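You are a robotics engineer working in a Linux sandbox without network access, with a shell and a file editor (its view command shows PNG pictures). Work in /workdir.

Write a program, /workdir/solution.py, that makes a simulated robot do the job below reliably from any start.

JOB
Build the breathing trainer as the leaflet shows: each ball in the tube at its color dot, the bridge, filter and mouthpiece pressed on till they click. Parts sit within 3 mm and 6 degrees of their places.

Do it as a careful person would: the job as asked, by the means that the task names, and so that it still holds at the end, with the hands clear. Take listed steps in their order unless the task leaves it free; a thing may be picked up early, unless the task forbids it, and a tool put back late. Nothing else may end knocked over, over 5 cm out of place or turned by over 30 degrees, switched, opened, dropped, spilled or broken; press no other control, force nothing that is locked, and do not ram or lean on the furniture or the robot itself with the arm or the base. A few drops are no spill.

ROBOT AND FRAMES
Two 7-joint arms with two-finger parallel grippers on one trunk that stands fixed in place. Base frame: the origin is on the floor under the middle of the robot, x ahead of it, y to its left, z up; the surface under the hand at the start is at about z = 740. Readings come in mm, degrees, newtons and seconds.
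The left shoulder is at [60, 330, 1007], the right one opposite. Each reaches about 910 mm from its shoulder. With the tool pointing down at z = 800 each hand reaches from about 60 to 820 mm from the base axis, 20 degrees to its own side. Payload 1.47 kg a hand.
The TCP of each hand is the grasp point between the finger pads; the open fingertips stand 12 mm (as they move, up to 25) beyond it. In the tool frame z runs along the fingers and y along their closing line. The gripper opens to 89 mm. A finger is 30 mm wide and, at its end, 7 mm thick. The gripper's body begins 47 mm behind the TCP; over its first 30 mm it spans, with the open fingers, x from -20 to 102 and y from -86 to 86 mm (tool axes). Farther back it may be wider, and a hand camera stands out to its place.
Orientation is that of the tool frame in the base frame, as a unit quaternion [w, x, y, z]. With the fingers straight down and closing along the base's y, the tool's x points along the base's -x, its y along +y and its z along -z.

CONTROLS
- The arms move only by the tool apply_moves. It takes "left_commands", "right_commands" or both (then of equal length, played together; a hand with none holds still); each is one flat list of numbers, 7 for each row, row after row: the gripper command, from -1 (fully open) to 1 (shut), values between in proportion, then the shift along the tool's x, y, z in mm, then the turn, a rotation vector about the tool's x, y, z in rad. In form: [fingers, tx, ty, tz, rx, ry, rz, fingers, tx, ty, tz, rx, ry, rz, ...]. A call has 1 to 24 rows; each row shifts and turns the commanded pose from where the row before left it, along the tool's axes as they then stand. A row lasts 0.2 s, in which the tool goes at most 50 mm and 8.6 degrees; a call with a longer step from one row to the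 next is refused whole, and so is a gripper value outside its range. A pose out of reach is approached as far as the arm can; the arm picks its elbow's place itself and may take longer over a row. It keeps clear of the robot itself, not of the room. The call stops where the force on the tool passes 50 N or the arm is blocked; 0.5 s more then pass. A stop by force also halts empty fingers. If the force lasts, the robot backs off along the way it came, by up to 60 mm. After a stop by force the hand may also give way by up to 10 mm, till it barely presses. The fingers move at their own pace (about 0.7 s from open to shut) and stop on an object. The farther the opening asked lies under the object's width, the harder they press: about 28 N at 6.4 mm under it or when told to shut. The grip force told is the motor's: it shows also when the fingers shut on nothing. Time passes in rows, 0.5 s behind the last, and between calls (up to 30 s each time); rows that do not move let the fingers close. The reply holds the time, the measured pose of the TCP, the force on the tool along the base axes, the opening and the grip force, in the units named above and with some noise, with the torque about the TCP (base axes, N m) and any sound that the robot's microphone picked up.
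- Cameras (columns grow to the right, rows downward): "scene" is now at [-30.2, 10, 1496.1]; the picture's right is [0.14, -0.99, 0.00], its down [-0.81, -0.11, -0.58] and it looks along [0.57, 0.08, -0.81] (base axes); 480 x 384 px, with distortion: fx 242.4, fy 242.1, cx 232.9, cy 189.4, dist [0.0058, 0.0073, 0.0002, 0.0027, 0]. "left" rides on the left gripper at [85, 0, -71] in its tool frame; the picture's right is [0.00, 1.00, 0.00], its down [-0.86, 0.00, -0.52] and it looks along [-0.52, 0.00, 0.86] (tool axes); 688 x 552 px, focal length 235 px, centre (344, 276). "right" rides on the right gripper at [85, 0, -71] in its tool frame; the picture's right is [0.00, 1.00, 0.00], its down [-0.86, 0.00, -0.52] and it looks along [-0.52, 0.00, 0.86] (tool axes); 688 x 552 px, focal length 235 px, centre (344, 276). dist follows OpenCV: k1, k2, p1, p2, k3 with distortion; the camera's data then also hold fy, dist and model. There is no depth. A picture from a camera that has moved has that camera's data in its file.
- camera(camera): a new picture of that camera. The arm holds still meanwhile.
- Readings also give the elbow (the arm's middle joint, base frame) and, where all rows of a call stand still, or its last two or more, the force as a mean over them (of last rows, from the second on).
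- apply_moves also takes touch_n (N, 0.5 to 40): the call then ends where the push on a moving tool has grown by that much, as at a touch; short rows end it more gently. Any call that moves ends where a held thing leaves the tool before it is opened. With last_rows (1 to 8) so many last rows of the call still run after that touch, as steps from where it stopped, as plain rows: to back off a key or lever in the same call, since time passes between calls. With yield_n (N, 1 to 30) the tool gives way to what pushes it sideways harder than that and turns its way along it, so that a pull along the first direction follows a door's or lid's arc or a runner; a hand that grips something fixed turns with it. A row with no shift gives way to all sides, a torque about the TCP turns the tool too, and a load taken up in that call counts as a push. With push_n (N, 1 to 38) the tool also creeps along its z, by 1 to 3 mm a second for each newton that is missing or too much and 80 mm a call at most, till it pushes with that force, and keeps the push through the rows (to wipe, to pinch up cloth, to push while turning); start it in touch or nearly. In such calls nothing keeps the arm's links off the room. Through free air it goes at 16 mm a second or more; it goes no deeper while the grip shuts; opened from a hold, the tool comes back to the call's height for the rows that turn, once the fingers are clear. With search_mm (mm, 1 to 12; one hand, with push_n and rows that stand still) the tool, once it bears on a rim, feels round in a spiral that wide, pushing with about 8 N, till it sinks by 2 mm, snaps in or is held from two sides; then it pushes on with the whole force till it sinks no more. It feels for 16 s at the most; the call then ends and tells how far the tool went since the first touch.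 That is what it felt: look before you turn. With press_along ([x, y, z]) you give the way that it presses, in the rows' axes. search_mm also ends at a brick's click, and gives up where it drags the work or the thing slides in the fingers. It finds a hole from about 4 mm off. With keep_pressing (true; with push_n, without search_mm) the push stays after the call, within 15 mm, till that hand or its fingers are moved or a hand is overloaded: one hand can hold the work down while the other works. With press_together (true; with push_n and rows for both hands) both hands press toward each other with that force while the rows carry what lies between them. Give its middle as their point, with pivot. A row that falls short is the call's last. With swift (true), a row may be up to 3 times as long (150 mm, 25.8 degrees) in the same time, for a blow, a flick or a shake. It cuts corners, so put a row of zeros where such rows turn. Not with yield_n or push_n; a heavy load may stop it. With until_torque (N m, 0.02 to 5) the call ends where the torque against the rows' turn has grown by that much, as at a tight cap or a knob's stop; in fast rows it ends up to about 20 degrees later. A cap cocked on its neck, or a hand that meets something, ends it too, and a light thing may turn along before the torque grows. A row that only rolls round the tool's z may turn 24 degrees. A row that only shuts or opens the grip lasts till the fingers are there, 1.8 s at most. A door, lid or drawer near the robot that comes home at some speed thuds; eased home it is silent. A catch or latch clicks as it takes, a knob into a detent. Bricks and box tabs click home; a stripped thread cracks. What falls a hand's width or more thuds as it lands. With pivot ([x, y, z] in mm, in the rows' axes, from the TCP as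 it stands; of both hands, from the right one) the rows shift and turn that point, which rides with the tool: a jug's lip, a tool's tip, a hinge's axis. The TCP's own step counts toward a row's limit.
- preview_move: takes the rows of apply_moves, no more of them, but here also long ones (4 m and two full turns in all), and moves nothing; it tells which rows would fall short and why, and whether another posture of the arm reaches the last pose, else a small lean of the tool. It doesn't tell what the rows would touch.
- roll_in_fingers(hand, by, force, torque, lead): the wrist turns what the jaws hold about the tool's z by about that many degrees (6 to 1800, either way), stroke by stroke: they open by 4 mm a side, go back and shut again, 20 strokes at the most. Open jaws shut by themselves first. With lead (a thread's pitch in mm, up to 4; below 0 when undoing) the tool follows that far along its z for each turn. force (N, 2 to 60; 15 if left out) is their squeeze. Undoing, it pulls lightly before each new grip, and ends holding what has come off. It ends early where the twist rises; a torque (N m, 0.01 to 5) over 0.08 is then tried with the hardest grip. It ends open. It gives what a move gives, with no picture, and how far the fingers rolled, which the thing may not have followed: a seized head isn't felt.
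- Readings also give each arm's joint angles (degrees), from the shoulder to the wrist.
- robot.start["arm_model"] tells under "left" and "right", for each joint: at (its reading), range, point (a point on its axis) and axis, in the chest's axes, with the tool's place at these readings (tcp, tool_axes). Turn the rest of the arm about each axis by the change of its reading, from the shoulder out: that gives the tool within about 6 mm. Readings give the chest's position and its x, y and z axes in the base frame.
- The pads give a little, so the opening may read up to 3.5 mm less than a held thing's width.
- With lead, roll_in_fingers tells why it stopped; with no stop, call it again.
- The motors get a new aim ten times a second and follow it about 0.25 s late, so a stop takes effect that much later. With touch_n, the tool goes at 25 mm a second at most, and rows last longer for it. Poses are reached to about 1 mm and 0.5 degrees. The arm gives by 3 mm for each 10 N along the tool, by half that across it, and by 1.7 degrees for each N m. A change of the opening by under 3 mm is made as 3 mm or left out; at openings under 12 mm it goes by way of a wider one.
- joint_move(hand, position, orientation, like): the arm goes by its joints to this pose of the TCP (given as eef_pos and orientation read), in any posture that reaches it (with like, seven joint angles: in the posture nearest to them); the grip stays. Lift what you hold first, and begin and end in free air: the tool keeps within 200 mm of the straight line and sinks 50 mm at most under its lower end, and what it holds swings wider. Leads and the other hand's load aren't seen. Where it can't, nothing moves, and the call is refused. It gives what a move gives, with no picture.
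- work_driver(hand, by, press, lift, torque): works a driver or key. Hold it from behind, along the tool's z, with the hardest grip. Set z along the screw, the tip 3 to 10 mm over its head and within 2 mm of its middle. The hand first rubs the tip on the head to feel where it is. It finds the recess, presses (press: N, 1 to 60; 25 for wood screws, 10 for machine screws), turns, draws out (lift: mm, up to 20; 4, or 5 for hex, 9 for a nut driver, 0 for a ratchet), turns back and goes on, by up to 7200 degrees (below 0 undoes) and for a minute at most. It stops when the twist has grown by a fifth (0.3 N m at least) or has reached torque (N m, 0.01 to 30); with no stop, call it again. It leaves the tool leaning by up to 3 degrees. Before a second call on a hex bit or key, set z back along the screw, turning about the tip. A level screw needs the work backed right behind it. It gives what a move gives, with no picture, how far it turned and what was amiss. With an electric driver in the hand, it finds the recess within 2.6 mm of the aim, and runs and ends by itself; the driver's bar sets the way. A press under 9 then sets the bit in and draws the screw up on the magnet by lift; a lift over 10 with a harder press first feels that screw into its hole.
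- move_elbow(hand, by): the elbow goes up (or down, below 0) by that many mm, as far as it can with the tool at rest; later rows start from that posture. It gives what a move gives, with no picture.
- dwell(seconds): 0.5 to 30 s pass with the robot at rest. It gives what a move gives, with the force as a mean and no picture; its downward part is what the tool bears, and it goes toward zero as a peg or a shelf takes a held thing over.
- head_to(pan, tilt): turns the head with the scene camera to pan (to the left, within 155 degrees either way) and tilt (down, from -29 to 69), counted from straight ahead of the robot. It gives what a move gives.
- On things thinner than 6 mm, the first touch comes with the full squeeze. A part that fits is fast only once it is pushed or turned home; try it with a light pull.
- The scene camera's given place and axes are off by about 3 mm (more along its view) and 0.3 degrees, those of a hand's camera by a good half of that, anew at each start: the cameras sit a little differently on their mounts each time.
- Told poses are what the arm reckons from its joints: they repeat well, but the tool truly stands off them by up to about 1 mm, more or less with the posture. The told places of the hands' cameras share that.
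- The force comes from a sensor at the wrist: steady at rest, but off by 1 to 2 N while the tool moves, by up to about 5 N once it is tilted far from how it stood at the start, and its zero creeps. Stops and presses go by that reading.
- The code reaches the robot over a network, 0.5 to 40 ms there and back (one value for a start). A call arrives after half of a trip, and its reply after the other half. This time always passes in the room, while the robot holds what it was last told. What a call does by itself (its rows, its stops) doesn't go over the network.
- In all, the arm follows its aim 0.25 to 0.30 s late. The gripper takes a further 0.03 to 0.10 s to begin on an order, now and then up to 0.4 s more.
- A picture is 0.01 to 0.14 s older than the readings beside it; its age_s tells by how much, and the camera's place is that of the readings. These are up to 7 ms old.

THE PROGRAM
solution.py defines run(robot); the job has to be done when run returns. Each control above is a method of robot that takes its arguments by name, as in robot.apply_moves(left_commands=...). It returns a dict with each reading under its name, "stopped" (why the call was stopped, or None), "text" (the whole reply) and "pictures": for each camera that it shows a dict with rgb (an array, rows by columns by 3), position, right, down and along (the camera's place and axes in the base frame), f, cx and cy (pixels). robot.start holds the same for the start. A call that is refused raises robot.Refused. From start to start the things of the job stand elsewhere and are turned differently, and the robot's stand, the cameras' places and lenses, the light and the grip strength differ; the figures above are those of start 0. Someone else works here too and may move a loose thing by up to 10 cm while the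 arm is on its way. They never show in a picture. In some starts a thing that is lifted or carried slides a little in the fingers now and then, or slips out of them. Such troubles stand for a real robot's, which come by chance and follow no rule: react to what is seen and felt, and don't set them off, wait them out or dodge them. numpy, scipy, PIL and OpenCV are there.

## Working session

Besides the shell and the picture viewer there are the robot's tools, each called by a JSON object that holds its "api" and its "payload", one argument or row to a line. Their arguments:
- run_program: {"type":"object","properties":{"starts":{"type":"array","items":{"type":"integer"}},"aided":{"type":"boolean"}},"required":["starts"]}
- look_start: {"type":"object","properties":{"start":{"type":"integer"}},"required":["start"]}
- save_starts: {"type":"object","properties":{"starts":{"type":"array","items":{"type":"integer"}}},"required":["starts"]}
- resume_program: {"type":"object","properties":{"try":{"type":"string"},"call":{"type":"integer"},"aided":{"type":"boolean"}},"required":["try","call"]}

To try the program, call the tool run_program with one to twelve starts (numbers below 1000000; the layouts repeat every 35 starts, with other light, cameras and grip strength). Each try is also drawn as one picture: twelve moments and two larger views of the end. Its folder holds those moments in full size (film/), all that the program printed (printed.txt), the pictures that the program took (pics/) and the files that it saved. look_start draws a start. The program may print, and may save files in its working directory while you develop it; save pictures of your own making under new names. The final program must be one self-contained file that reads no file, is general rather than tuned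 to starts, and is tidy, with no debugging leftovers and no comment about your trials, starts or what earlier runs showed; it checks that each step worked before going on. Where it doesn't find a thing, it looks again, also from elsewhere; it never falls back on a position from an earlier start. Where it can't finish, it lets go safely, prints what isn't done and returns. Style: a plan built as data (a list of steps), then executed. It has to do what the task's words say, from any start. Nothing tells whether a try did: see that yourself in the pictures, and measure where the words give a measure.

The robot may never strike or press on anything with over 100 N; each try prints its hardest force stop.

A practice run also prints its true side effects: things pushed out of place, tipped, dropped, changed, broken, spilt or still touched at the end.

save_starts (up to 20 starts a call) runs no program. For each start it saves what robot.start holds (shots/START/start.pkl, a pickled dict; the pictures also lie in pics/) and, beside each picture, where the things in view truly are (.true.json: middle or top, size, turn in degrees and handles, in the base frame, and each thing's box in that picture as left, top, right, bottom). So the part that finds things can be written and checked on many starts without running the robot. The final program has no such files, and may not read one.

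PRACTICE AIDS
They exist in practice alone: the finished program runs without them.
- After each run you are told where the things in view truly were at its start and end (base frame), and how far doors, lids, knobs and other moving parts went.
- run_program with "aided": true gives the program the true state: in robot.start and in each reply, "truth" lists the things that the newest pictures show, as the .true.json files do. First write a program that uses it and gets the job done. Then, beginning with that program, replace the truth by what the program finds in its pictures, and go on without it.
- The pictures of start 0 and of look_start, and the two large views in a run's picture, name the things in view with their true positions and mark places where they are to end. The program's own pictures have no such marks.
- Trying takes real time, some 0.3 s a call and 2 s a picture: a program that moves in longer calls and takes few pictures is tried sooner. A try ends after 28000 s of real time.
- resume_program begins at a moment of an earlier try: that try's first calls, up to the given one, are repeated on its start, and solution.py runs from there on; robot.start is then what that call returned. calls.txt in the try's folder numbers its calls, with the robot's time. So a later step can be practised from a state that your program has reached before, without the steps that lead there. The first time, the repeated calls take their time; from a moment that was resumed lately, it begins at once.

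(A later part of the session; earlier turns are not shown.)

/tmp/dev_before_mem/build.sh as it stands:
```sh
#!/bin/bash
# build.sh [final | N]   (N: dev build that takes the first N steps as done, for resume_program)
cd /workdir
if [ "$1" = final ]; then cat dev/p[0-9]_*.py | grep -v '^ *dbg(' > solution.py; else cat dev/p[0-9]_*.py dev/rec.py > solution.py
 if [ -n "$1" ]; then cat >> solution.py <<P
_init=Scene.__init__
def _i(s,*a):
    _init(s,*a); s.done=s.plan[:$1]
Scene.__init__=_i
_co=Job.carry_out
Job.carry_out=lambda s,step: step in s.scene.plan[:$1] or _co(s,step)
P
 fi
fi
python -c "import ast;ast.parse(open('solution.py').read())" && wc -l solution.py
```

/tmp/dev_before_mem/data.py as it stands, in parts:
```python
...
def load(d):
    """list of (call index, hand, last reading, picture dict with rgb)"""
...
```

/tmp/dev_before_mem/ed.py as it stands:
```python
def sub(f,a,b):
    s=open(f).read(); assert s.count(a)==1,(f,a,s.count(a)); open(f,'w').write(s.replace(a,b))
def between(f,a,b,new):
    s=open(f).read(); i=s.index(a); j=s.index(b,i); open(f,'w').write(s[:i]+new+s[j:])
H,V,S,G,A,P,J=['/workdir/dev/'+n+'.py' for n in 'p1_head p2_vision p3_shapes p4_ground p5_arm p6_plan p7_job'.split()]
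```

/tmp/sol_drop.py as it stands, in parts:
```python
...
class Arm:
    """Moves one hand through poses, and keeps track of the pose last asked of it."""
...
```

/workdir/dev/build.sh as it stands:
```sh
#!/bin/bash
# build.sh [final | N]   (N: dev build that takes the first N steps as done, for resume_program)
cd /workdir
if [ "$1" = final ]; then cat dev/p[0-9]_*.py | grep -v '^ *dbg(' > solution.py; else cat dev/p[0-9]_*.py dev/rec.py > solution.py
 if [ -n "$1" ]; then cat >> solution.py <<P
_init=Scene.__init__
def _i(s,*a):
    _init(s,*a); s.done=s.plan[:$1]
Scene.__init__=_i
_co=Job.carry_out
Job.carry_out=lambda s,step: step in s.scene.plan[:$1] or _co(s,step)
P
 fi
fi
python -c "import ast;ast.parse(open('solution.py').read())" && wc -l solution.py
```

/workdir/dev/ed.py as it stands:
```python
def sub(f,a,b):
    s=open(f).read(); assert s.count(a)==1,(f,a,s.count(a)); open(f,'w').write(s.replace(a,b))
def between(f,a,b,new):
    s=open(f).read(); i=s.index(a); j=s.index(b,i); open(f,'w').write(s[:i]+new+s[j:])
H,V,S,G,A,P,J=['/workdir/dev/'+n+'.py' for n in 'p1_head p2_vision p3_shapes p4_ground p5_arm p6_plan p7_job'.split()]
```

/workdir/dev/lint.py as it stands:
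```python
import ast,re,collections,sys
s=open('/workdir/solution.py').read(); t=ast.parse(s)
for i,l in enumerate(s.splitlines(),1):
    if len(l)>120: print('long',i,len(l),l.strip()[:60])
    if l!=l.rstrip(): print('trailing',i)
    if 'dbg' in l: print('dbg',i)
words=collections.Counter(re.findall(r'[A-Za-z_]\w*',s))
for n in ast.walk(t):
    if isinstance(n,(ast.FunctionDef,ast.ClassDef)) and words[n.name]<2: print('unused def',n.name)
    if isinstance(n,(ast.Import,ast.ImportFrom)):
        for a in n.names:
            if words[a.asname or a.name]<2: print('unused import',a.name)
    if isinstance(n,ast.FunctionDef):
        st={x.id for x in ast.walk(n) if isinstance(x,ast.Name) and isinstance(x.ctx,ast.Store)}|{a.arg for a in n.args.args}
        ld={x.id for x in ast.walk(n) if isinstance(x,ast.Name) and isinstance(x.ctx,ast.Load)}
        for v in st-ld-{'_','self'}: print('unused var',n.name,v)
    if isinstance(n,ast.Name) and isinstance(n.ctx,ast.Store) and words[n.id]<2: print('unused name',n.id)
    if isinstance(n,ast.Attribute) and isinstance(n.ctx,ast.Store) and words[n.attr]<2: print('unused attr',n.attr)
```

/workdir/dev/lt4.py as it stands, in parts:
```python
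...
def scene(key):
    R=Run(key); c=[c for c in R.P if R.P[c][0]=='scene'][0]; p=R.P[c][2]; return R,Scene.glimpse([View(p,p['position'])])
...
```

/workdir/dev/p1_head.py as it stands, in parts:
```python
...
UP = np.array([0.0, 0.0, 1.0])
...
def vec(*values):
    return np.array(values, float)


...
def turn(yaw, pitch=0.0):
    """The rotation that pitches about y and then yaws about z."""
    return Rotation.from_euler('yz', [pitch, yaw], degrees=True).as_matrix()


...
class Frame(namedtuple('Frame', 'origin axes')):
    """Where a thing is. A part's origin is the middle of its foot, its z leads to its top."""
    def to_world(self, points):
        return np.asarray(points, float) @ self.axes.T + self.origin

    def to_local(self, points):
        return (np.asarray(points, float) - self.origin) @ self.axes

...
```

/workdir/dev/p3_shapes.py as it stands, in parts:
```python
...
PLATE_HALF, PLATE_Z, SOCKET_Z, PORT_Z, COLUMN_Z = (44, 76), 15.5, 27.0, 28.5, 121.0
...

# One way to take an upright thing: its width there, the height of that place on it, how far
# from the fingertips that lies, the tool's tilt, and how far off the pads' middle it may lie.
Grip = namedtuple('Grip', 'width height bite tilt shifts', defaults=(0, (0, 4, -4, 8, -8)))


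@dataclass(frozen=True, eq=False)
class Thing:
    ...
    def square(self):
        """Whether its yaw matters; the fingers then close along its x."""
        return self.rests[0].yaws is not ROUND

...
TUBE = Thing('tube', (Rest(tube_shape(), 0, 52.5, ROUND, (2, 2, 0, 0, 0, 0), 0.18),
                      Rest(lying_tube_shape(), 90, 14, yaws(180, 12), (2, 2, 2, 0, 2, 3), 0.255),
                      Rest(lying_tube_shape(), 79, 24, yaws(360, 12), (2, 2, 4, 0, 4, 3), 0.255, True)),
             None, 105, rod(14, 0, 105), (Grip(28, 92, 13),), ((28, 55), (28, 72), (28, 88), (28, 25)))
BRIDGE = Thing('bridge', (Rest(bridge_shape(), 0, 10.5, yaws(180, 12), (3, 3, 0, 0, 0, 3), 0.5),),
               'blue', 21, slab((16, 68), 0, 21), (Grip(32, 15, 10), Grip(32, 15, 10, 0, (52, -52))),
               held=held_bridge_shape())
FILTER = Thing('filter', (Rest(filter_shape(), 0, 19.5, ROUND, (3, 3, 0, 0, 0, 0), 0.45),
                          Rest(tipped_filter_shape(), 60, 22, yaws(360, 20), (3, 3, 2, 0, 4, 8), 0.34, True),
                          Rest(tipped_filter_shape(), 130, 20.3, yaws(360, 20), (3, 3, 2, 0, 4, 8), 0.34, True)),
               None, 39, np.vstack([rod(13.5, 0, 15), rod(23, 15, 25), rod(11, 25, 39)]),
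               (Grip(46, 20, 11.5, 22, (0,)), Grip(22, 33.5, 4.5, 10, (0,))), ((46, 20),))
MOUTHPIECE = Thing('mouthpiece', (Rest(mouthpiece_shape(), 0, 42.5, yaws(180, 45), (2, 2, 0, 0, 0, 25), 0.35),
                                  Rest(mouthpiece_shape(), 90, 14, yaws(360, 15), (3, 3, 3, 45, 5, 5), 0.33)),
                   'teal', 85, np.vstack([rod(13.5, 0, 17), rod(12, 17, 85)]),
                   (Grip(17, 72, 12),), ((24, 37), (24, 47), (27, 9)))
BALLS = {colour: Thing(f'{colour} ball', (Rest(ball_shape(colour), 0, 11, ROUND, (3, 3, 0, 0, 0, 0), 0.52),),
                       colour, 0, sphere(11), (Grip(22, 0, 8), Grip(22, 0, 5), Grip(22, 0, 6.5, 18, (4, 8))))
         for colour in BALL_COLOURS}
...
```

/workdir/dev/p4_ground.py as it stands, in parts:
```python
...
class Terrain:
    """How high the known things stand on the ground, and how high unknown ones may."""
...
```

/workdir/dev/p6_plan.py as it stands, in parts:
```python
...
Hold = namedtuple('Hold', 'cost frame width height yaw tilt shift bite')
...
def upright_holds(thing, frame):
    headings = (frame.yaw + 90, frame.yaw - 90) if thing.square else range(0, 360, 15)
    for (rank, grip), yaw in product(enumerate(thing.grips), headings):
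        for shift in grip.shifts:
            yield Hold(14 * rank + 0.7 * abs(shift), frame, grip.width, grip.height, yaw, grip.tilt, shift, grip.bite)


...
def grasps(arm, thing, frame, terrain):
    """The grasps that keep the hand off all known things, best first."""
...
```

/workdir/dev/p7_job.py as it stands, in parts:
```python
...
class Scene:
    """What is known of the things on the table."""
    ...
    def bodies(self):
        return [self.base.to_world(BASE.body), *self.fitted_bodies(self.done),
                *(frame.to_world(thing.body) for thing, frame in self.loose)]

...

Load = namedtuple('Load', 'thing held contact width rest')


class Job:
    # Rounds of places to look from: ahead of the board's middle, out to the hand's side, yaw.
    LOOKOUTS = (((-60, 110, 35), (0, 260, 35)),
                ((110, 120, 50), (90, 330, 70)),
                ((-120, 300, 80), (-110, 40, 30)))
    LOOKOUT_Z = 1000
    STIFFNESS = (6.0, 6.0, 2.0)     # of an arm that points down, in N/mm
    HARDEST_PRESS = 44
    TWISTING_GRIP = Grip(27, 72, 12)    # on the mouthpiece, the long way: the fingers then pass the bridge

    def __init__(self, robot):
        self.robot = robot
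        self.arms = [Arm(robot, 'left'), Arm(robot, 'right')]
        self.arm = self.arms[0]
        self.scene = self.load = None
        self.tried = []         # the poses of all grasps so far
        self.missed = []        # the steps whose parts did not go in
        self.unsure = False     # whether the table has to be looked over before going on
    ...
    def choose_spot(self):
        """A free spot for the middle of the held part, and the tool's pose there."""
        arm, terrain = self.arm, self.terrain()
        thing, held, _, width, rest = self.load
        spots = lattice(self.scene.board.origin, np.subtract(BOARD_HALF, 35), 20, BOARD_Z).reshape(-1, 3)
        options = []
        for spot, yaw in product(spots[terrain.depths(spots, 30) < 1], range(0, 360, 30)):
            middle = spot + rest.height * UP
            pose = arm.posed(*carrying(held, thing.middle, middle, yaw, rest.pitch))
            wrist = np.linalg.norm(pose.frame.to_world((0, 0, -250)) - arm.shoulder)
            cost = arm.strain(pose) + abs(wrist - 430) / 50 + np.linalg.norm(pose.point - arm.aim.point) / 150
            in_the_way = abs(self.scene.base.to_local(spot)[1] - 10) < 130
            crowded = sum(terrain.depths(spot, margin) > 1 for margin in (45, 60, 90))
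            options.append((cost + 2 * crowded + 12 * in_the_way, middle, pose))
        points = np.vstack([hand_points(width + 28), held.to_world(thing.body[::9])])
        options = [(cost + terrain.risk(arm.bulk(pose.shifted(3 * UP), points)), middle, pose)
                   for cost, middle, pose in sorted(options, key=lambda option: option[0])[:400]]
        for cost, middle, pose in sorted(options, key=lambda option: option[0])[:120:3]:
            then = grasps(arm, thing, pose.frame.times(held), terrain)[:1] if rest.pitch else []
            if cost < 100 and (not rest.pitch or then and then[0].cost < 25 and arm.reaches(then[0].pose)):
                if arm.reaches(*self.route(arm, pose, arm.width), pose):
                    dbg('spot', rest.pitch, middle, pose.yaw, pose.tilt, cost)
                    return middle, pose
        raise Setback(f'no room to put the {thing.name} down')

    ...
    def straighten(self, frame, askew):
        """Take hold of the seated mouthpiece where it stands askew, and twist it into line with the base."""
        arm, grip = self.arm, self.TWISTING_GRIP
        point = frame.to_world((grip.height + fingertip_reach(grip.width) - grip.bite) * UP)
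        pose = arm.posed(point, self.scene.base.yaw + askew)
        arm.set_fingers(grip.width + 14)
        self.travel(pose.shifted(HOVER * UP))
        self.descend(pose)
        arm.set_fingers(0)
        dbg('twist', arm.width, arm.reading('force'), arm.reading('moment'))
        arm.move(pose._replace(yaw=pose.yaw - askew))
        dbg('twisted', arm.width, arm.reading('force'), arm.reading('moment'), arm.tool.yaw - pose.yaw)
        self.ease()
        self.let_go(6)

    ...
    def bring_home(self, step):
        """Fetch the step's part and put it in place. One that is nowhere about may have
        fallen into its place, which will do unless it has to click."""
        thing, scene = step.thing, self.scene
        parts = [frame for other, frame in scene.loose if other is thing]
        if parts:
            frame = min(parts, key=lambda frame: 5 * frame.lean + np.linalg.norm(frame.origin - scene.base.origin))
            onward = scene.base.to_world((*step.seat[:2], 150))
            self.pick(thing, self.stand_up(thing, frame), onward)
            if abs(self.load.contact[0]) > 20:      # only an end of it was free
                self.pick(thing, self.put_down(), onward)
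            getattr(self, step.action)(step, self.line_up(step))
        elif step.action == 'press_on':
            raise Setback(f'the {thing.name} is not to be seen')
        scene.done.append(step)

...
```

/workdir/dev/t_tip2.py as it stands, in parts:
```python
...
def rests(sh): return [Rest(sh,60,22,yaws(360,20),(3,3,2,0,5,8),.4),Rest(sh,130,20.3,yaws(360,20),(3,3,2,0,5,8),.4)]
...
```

View /tmp/m.png

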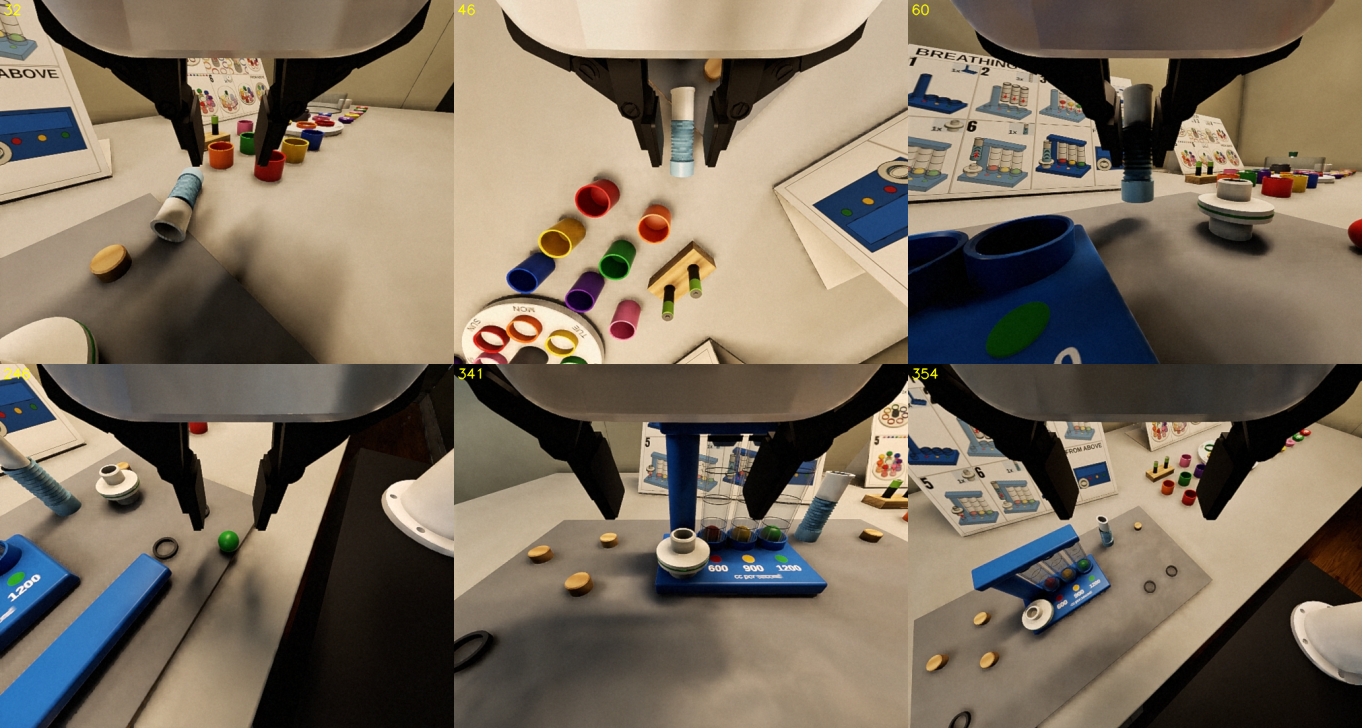

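```bash
cd /workdir; mkdir -p /tmp/bak2; cp dev/p[0-9]_*.py /tmp/bak2/; cd dev; python - <<'E'
from ed import *
sub(S,'''# One way to take an upright thing: its width there, the height of that place on it, how far
# from the fingertips that lies, the tool's tilt, and how far off the pads' middle it may lie.
Grip = namedtuple('Grip', 'width height bite tilt shifts', defaults=(0, (0, 4, -4, 8, -8)))''',
'''# One way to take an upright thing: its width there, the height of that place on it, how far
# from the fingertips that lies, the tool's tilt, how far off the pads' middle it may lie, and
# by how much the fingers' closing line is twisted from the thing's x.
Grip = namedtuple('Grip', 'width height bite tilt shifts twists', defaults=(0, (0, 4, -4, 8, -8), (0,)))
LONG_WAY = Grip(27, 72, 12, twists=(90,))       # on the oval end of the mouthpiece''')
sub(S,"(Grip(17, 72, 12),), ((24, 37)","(Grip(17, 72, 12), LONG_WAY, Grip(23.5, 72, 12, twists=(45, -45))),\n                   ((24, 37)")
sub(S,'''"""Whether its yaw matters; the fingers then close along its x."""''','''"""Whether its yaw matters; to fit it, the fingers then close along its x."""''')
sub(P,'''        for shift in grip.shifts:
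            yield Hold(14 * rank + 0.7 * abs(shift), frame, grip.width, grip.height, yaw, grip.tilt, shift, grip.bite)''',
'''        for shift, twist in product(grip.shifts, grip.twists):
            cost = 14 * rank + 0.7 * abs(shift)
            yield Hold(cost, frame, grip.width, grip.height, yaw + twist, grip.tilt, shift, grip.bite)''')
sub(J,'''Load = namedtuple('Load', 'thing held contact width rest')
''','''class Load(namedtuple('Load', 'thing held contact width rest')):
    """A part in the fingers."""

    @property
    def makeshift(self):
        """Whether it is held by an end or askew, which only serves to move it to a better place."""
        return abs(self.contact[0]) > 20 or self.thing.square and abs(self.held.axes[1, 0]) < 0.9
''')
sub(J,"            if abs(self.load.contact[0]) > 20:      # only an end of it was free\n","            if self.load.makeshift:\n")
sub(J,"    TWISTING_GRIP = Grip(27, 72, 12)    # on the mouthpiece, the long way: the fingers then pass the bridge\n","")
sub(J,'''        """Take hold of the seated mouthpiece where it stands askew, and twist it into line with the base."""
        arm, grip = self.arm, self.TWISTING_GRIP''','''        """Twist the seated mouthpiece into line with the base; taking it the long way, the fingers pass the bridge."""
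        arm, grip = self.arm, LONG_WAY''')
sub(J,"in_the_way = abs(self.scene.base.to_local(spot)[1] - 10) < 130","in_the_way = max(0, 145 - abs(self.scene.base.to_local(spot)[1]))")
sub(J,"cost + 2 * crowded + 12 * in_the_way","cost + 2 * crowded + in_the_way / 3")
E
cat > t_room.py <<'E'
# where near the (partly built) base is there no grasp?
from lab import *
import sys
class Rb: start={}
arms=[Arm(Rb,'left'),Arm(Rb,'right')]
base=Frame(vec(458,-30,749),np.eye(3)); board=Frame(vec(440,-30,749),np.eye(3))
def go(thing,ndone,frames,tag):
    sc=Scene(base,board,None); sc.ground.bare[:]=True; sc.done=sc.plan[:ndone]
    T=Terrain(sc.ground,sc.bodies(),0)
    print('==',thing.name,tag,'(rows x -100..120, cols y 160..-160; digit = share of yaws with no grasp, + = only cost>30)')
    for x in range(120,-121,-20):
        row=''
        for y in range(160,-161,-20):
            cs=[]
            for f in frames:
                fr=Frame(base.origin+(x,y,0)+f.origin,f.axes)
                loc=base.to_local(fr.to_world(thing.body[::9]))
                if (abs(loc[:,:2])<np.add(PLATE_HALF,GAP)).all(1).any(): continue
                g=grasps(arms[y<0],thing,fr,T); cs.append(g[0].cost if g else 100)
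            cs=np.array(cs)
            row+=' '+('#' if not len(cs) else str(min(9,int(np.ceil((cs>=100).mean()*10)))) if (cs>=100).any() else '+' if (cs>30).any() else '.')
        print(row,flush=True)
GAP=5
up=lambda ys:[Frame(np.zeros(3),turn(y)) for y in ys]
def lying(th,ys): 
    r=th.rests[1]; return [Frame(r.height*UP-turn(y,r.pitch)@th.middle,turn(y,r.pitch)) for y in ys]
w=sys.argv[1]
if w=='m': go(MOUTHPIECE,8,up(range(0,180,30)),'upright')
if w=='f': go(FILTER,7,up([0]),'upright')
if w=='b': go(BRIDGE,6,up(range(0,180,30)),'upright')
if w=='g': go(BALLS['green'],5,[Frame(11*UP,np.eye(3))],'')
if w=='t': go(TUBE,2,up([0]),'upright')
if w=='ml': go(MOUTHPIECE,8,lying(MOUTHPIECE,range(0,360,90)),'lying')
if w=='tl': go(TUBE,2,lying(TUBE,range(0,180,45)),'lying')
E
cd ..; nproc; for w in m f b g; do dev/py dev/t_room.py $w > /tmp/room_$w.txt 2>&1 & done; wait; paste /tmp/room_m.txt /tmp/room_f.txt /tmp/room_b.txt /tmp/room_g.txt | tail -n +2
```

```text
2
 . . . . . . . . . . . . . . . . .	 . . . . . . . . . . . . . . . . .	 . . . . . . . . . . . . . . . . .	 . . . . . . . . . . . . . . . . .
 . . . . . . . . . . . . . . . . .	 . . . . . . . . . . . . . . . . .	 . . . . + + + + 4 + + + + . . . .	 . . . . . . . . . . . . . . . . .
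 . . . . . . . . . . . . . . . . .	 . . . . . . . . . . . . . . . . .	 . . . + + + 9 9 9 9 9 + + + . . .	 . . . . . + + + + + + + . . . . .
 . . . . # # # # # # # # # . . . .	 . . . . # # # # # # # # # # . . .	 . . + 4 # # # # # # # # # 4 + . .	 . . . . + 9 9 9 9 9 9 9 + . . . .
 . . . . # # # # # # # # # . . . .	 . . . # # # # # # # # # # # . . .	 . . + + # # # # # # # # # + + . .	 . . . + # # # # # # # # # + . . .
 . . . . # # # # # # # # # . . . .	 . . . # # # # # # # # # # # . . .	 . . + + # # # # # # # # # + + . .	 . . . + # # # # # # # # # + . . .
 . . . + # # # # # # # # # + . . .	 . . . # # # # # # # # # # # . . .	 . . + 9 # # # # # # # # # 9 + . .	 . . . + # # # # # # # # # + . . .
 . . . . # # # # # # # # # . . . .	 . . . # # # # # # # # # # # . . .	 . . + + # # # # # # # # # + + . .	 . . . . # # # # # # # # # . . . .
 . . . . # # # # # # # # # . . . .	 . . . # # # # # # # # # # # . . .	 . . . + # # # # # # # # # + . . .	 . . . . # # # # # # # # # . . . .
 . . . . # # # # # # # # # . . . .	 . . . # # # # # # # # # # # . . .	 . . . + # # # # # # # # # + . . .	 . . . . . . . . . . . . . . . . .
 . . . . . . . . . . . . . . . . .	 . . . . . . . . . . . . . . . . .	 . . . . . . . . . . . . . . . . .	 . . . . . . . . . . . . . . . . .
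 . . . . . . . . . . . . . . . . .	 . . . . . . . . . . . . . . . . .	 . . . . . . . . . . . . . . . . .	 . . . . . . . . . . . . . . . . .
 . . . . . . . . . . . . . . . . .	 . . . . . . . . . . . . . . . . .	 . . . . . . . . . . . . . . . . .	 . . . . . . . . . . . . . . . . .
```

```bash
cd /workdir
(dev/py dev/t_room.py t > /tmp/room_t.txt 2>&1; dev/py dev/t_room.py tl > /tmp/room_tl.txt 2>&1) & dev/py dev/t_room.py ml > /tmp/room_ml.txt 2>&1; wait; paste /tmp/room_t.txt /tmp/room_ml.txt /tmp/room_tl.txt | tail -n +2
```

```text
 . . . . . . . . . . . . . . . . .	 . . . + + + + + + + + + + + + . .	 . . . . . . + + + . . . . . . . .
 . . . . . . . . . . . . . . . . .	 . . + + + + + 3 3 3 + + + + + . .	 . . . . . . + + + . . . . . . . .
 . . . . . . . . . . . . . . . . .	 + + + + + + + 5 9 5 + + + + + + +	 . . . . . . . . . . . . . . . . .
 . . . . # # # # # # # # # . . . .	 + + + + # # # # # # # # # + + + +	 . . . . # # # # # # # # # . . . .
 . . . . # # # # # # # # # . . . .	 + + + 5 # # # # # # # # # 5 + + +	 . . . . # # # # # # # # # . . . .
 . . . . # # # # # # # # # . . . .	 + + . 5 # # # # # # # # # 5 . + +	 . . . . # # # # # # # # # . . . .
 . . . . # # # # # # # # # . . . .	 + + + 9 # # # # # # # # # 9 + + +	 . . . 9 # # # # # # # # # 9 . . .
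 . . . . # # # # # # # # # . . . .	 + + + 5 # # # # # # # # # 5 + + +	 . . . . # # # # # # # # # . . . .
 . . . . # # # # # # # # # . . . .	 + + + 5 # # # # # # # # # 5 + + +	 . . . . # # # # # # # # # . . . .
 . . . . # # # # # # # # # . . . .	 + . + + # # # # # # # # # + + . .	 . . . . # # # # # # # # # . . . .
 . . . . . . . . . . . . . . . . .	 . . . + + . . + . . . . . + . . .	 . . . . . . . . . . . . . . . . .
 . . . . . . . . . . . . . . . . .	 . . . + + + + + + + + + + + . . .	 . . . . . . . . . . . . . . . . .
 . . . . . . . . . . . . . . . . .	 . . . + + + + + + + + + + + . . .	 . . . . . . . . . . . . . . . . .
```

```bash
cd /workdir; sed -n 338,350p runs/038_start441/calls.txt; dev/build.sh 8; cat dev/rec.py | head -50
```

```text
338 431.4 s preview_move
339 433.9 s apply_moves
340 435.0 s dwell
341 435.0 s camera
342 437.4 s apply_moves
343 438.2 s joint_move
344 439.0 s apply_moves
345 439.0 s preview_move
346 441.9 s apply_moves
347 443.0 s dwell
348 443.0 s camera
349 443.1 s preview_move
350 445.0 s apply_moves
1804 solution.py


# ---- dev only: record calls
import pickle as _pk, traceback as _tb, time as _tm
class _Rec:
    def __init__(s,robot):
        s._r=robot; s.start=robot.start; s.Refused=robot.Refused; s.log=[('start',{},s._strip(robot.start))]
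    def _strip(s,r):
        o=dict(r); o['pictures']={k:{a:b for a,b in v.items() if a!='rgb'} for k,v in r.get('pictures',{}).items()}
        return o
    def __getattr__(s,n):
        f=getattr(s._r,n)
        def call(**k):
            try: r=f(**k)
            except s.Refused as e:
                s.log.append((n,k,('refused',str(e)))); raise
            s.log.append((n,k,s._strip(r))); return r
        return call
_LOG=open('dbg.txt','w')
_REC=[None]
def dbg(*a):
    _LOG.write(f'[{len(_REC[0].log)-1 if _REC[0] else 0}] '+' '.join(str(np.round(x,2)) if isinstance(x,(np.ndarray,float,np.floating)) else str(x) for x in a)+'\n'); _LOG.flush()
np.set_printoptions(suppress=True,linewidth=200)
_FITS=[]
_fit=fit
def fit(shape,views,guess,*a,**k):
    m=_fit(shape,views,guess,*a,**k)
    if True:
        name=[t.name for t in (BOARD,LEAFLET,BASE,TUBE,BRIDGE,FILTER,MOUTHPIECE,*BALLS.values()) if any(r.shape is shape for r in t.rests)]
        _FITS.append((len(_REC[0].log)-1,name[0] if name else '',len(views),tuple(views[-1].camera),tuple(guess),tuple(m.frame),m.score))
    return m
_run=run
def run(robot):
    r=_Rec(robot); _REC[0]=r; t=_tm.time()
    try: _run(r)
    except Exception:
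        dbg(_tb.format_exc()); raise
    finally:
        dbg('wall',_tm.time()-t,'cpu',_tm.process_time())
        _pk.dump(r.log,open('rec.pkl','wb')); _pk.dump(_FITS,open('fits.pkl','wb'))
```

{"api": "resume_program", "payload": {
  "try": "038_start441",
  "call": 343
}}

```text
start 441: the program ran to its end; ended at 549 s after 93 calls; force stops 0; side effects: none; picture: runs/039_start441/film.png
truly, at the start (base frame, mm): air tube middle [501.0, 160.0, 801.0], turned 62.0 degrees; float ball middle [359.0, -201.0, 760.0], turned 105.0 degrees; air tube middle [420.0, 240.0, 801.0], turned -90.0 degrees; float ball middle [351.0, 206.0, 760.0], turned -110.0 degrees; air tube middle [375.0, 145.0, 801.0], turned -22.0 degrees; float ball middle [265.0, -155.0, 760.0], turned -150.0 degrees; top bridge middle [308.0, -34.0, 759.0], turned 89.0 degrees; air filter middle [417.0, -155.0, 768.0], turned -141.0 degrees; hose mouthpiece middle [481.0, -256.0, 757.0], turned 40.0 degrees; trainer base middle [408.0, 20.0, 809.0], turned -90.0 degrees; trainer kit board middle [390.0, 20.0, 750.0], turned -90.0 degrees; breathing trainer leaflet middle [745.0, -37.0, 873.0], turned -102.0 degrees; day cup middle [530.0, -353.0, 755.0], turned -90.0 degrees; day cup middle [460.0, -374.0, 755.0], turned -90.0 degrees; timer battery middle [610.0, -367.0, 769.0], turned -90.0 degrees; battery block middle [610.0, -390.0, 749.0], turned -90.0 degrees
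truly, at the end (base frame, mm): air tube middle [429.0, 4.0, 817.0], turned 77.0 degrees; float ball middle [430.0, 38.0, 776.0], turned 165.0 degrees; air tube middle [430.0, -30.0, 817.0], turned -91.0 degrees; float ball middle [429.0, 5.0, 776.0], turned 100.0 degrees; air tube middle [430.0, 38.0, 817.0], turned 8.0 degrees; float ball middle [430.0, -29.0, 776.0], turned -91.0 degrees; top bridge middle [429.0, 21.0, 873.0], turned 90.0 degrees; air filter middle [385.0, 72.0, 785.0], turned -141.0 degrees; hose mouthpiece middle [386.0, 73.0, 833.0], turned -92.0 degrees; day cup middle [460.0, -374.0, 755.0], turned -90.0 degrees; day cup middle [460.0, -447.0, 755.0], turned -90.0 degrees; day cup middle [530.0, -353.0, 755.0], turned -90.0 degrees; day cup middle [530.0, -425.0, 755.0], turned -90.0 degrees; day cup middle [460.0, -520.0, 755.0], turned -90.0 degrees; day cup middle [530.0, -497.0, 755.0], turned -90.0 degrees; timer battery middle [610.0, -367.0, 769.0], turned -90.0 degrees
```

```bash
cd /workdir; grep -v travel runs/039_start441/dbg.txt | grep "grasp\|hover\|closed\|spot\|in hand\|down\|SETB\|thread\|seated\|edges" | cut -c1-170; dev/build.sh 8; cat >> solution.py <<'E'
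_uh=upright_holds
def upright_holds(thing, frame):
    return [h for h in _uh(thing,frame) if h.width!=27]
E
```

```text
[24] grasp mouthpiece right cost 10.83 [ 472.18 -102.28  834.  ] -171.68 0 33 [-8.  0. 13.] refused 0
[28] hover mouthpiece [ 465.51 -104.36  791.5 ] -73.67 0.0 shift 1.55 score 0.57
[29] grasp mouthpiece right cost 14.14 [ 465.51 -104.36  833.81] -73.67 0 43 [ 0.    0.   12.81] refused 0
[33] hover mouthpiece [ 464.88 -104.23  791.5 ] -66.93 0.0 shift 0.64 score 0.47
[34] grasp mouthpiece right cost 14.07 [ 464.88 -104.23  833.81] -66.93 0 43 [ 0.    0.   12.81] refused 0
[38] closed 25.9 [-0.28  0.33 -0.61] [0.  0.5 0.5]
[40] spot 0 [ 389.67 -144.2   791.5 ] -60.0 0.0 3.47
[43] in hand mouthpiece foot off [-0.22  0.31  0.24] turn [ 0.22  0.53 -5.12] score 0.43 0.44 w 25.9 
[46] down [0.41 0.06 0.35] [-0.2  0.7  0.5]
[51] grasp mouthpiece right cost 1.05 [ 389.67 -144.2   834.  ] -155.12 0 33 [ 0.  0. 13.] refused 0
[55] hover mouthpiece [ 390.77 -145.63  791.5 ] -63.69 0.0 shift 1.8 score 0.57
[56] grasp mouthpiece right cost 1.03 [ 390.77 -145.63  834.  ] -153.69 0 33 [ 0.  0. 13.] refused 0
[60] closed 16.7 [-0.07  0.63 -0.3 ] [-0.1  0.7  0.4]
[65] in hand mouthpiece foot off [-0.09  0.72  0.15] turn [0.43 0.29 3.74] score 0.37 0.38 w 16.7 
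[69] in hand mouthpiece foot off [ 0.28 -0.14  0.18] turn [ 0.04 -0.22 -1.39] score 0.39 0.39 w 16.7 
[73] thread [0. 0. 0.] short 11.03 off [-0.14  0.35] F [ 0.1 -0.3  0. ] 
[91] seated mouthpiece on the filter [-0.34  1.06  0.  ] -1.16 0.41
[91]    edges [-0.2   0.03  0.18] -1.75 0.46
1804 solution.py
```

{"api": "resume_program", "payload": {
  "try": "038_start441",
  "call": 343
}}

```text
start 441: the program ran to its end; ended at 540 s after 87 calls; force stops 0; side effects: none; picture: runs/040_start441/film.png
truly, at the start (base frame, mm): air tube middle [501.0, 160.0, 801.0], turned 62.0 degrees; float ball middle [359.0, -201.0, 760.0], turned 105.0 degrees; air tube middle [420.0, 240.0, 801.0], turned -90.0 degrees; float ball middle [351.0, 206.0, 760.0], turned -110.0 degrees; air tube middle [375.0, 145.0, 801.0], turned -22.0 degrees; float ball middle [265.0, -155.0, 760.0], turned -150.0 degrees; top bridge middle [308.0, -34.0, 759.0], turned 89.0 degrees; air filter middle [417.0, -155.0, 768.0], turned -141.0 degrees; hose mouthpiece middle [481.0, -256.0, 757.0], turned 40.0 degrees; trainer base middle [408.0, 20.0, 809.0], turned -90.0 degrees; trainer kit board middle [390.0, 20.0, 750.0], turned -90.0 degrees; breathing trainer leaflet middle [745.0, -37.0, 873.0], turned -102.0 degrees; day cup middle [530.0, -353.0, 755.0], turned -90.0 degrees; day cup middle [460.0, -374.0, 755.0], turned -90.0 degrees; timer battery middle [610.0, -367.0, 769.0], turned -90.0 degrees; battery block middle [610.0, -390.0, 749.0], turned -90.0 degrees
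truly, at the end (base frame, mm): air tube middle [429.0, 4.0, 817.0], turned 77.0 degrees; float ball middle [430.0, 38.0, 776.0], turned 166.0 degrees; air tube middle [430.0, -31.0, 817.0], turned -90.0 degrees; float ball middle [429.0, 5.0, 776.0], turned 100.0 degrees; air tube middle [429.0, 38.0, 817.0], turned 9.0 degrees; float ball middle [430.0, -30.0, 776.0], turned -90.0 degrees; top bridge middle [429.0, 21.0, 873.0], turned 90.0 degrees; air filter middle [385.0, 71.0, 785.0], turned -141.0 degrees; hose mouthpiece middle [385.0, 72.0, 833.0], turned 88.0 degrees; day cup middle [460.0, -374.0, 755.0], turned -90.0 degrees; day cup middle [460.0, -447.0, 755.0], turned -90.0 degrees; day cup middle [530.0, -353.0, 755.0], turned -90.0 degrees; day cup middle [530.0, -425.0, 755.0], turned -90.0 degrees; day cup middle [460.0, -520.0, 755.0], turned -90.0 degrees; day cup middle [530.0, -497.0, 755.0], turned -90.0 degrees; timer battery middle [610.0, -367.0, 769.0], turned -90.0 degrees
```

```bash
cd /workdir
grep -v travel runs/040_start441/dbg.txt | grep "grasp\|hover\|closed\|spot\|in hand\|down\|SETB\|thread\|seated\|edges" | cut -c1-170; grep -h "twist " runs/0*/dbg.txt | head -8 | cut -c1-100
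```

```text
[24] grasp mouthpiece right cost 29.41 [ 464.44 -103.06  833.93] -23.42 0 39.5 [ 0.    0.   12.93] refused 0
[28] hover mouthpiece [ 464.85 -104.15  791.5 ] -72.01 0.0 shift 1.17 score 0.49
[29] grasp mouthpiece right cost 28.38 [ 464.85 -104.15  833.93] -27.01 0 39.5 [ 0.    0.   12.93] refused 0
[33] closed 22.0 [ 0.05  0.95 -0.03] [0.  0.4 0.7]
[35] spot 0 [ 389.77 -144.3   791.5 ] -60.0 0.0 3.46
[38] in hand mouthpiece foot off [-0.01 -0.75  0.34] turn [-0.62  0.35 -0.6 ] score 0.4 0.41 w 22.0 
[41] down [0.93 0.68 0.54] [-0.1  0.6  0.3]
[46] grasp mouthpiece right cost 0.5 [ 389.77 -144.3   834.  ] -15.61 0 33 [ 0.  0. 13.] refused 0
[50] hover mouthpiece [ 390.31 -144.49  791.5 ] -104.04 0.0 shift 0.57 score 0.49
[51] grasp mouthpiece right cost 0.52 [ 390.31 -144.49  834.  ] -14.04 0 33 [ 0.  0. 13.] refused 0
[55] closed 16.7 [-0.21 -0.01 -0.3 ] [-0.3  0.6  0.5]
[60] in hand mouthpiece foot off [-0.18 -0.13  0.22] turn [-0.24  0.33  0.49] score 0.38 0.39 w 16.7 
[64] in hand mouthpiece foot off [-0.04 -0.02  0.2 ] turn [-0.01 -0.09 -0.26] score 0.39 0.39 w 16.7 
[68] thread [0. 0. 0.] short 9.33 off [-0.18  0.25] F [ 0.1 -0.1  0.3] 
[85] seated mouthpiece on the filter [-0.18  0.75  0.  ] -4.86 0.43
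[85]    edges [-0.38  0.32  0.52] -3.02 0.45
[67] twist 25.9 [ 0.5  0.2 -0.2] [0.05 0.08 0.  ]
[186] twist 26.0 [0.5 0.3 0. ] [-0.03  0.08  0.  ]
[535] twist 26.0 [0.3 0.8 0. ] [-0.08  0.05  0.02]
[356] twist 26.1 [-0.5 -0.1  0.7] [ 0.   -0.1   0.01]
[486] twist 26.5 [-0.3 -0.3  0.3] [-0.05 -0.07 -0.01]
[386] twist 26.4 [-0.4 -1.7 -0.1] [ 0.03  0.01 -0.04]
[405] twist 26.4 [-0.3 -2.2  0.4] [ 0.12  0.02 -0.05]
[399] twist 26.4 [-0.5 -0.8  0.2] [ 0.01 -0.1  -0.01]
```

```bash
cd /workdir; cd dev; python - <<'E'
from ed import *
sub(S,"Grip(23.5, 72","Grip(22.7, 72")
E
cd ..; dev/build.sh final; python dev/lint.py; dev/build.sh
```

```text
1734 solution.py
1798 solution.py
```

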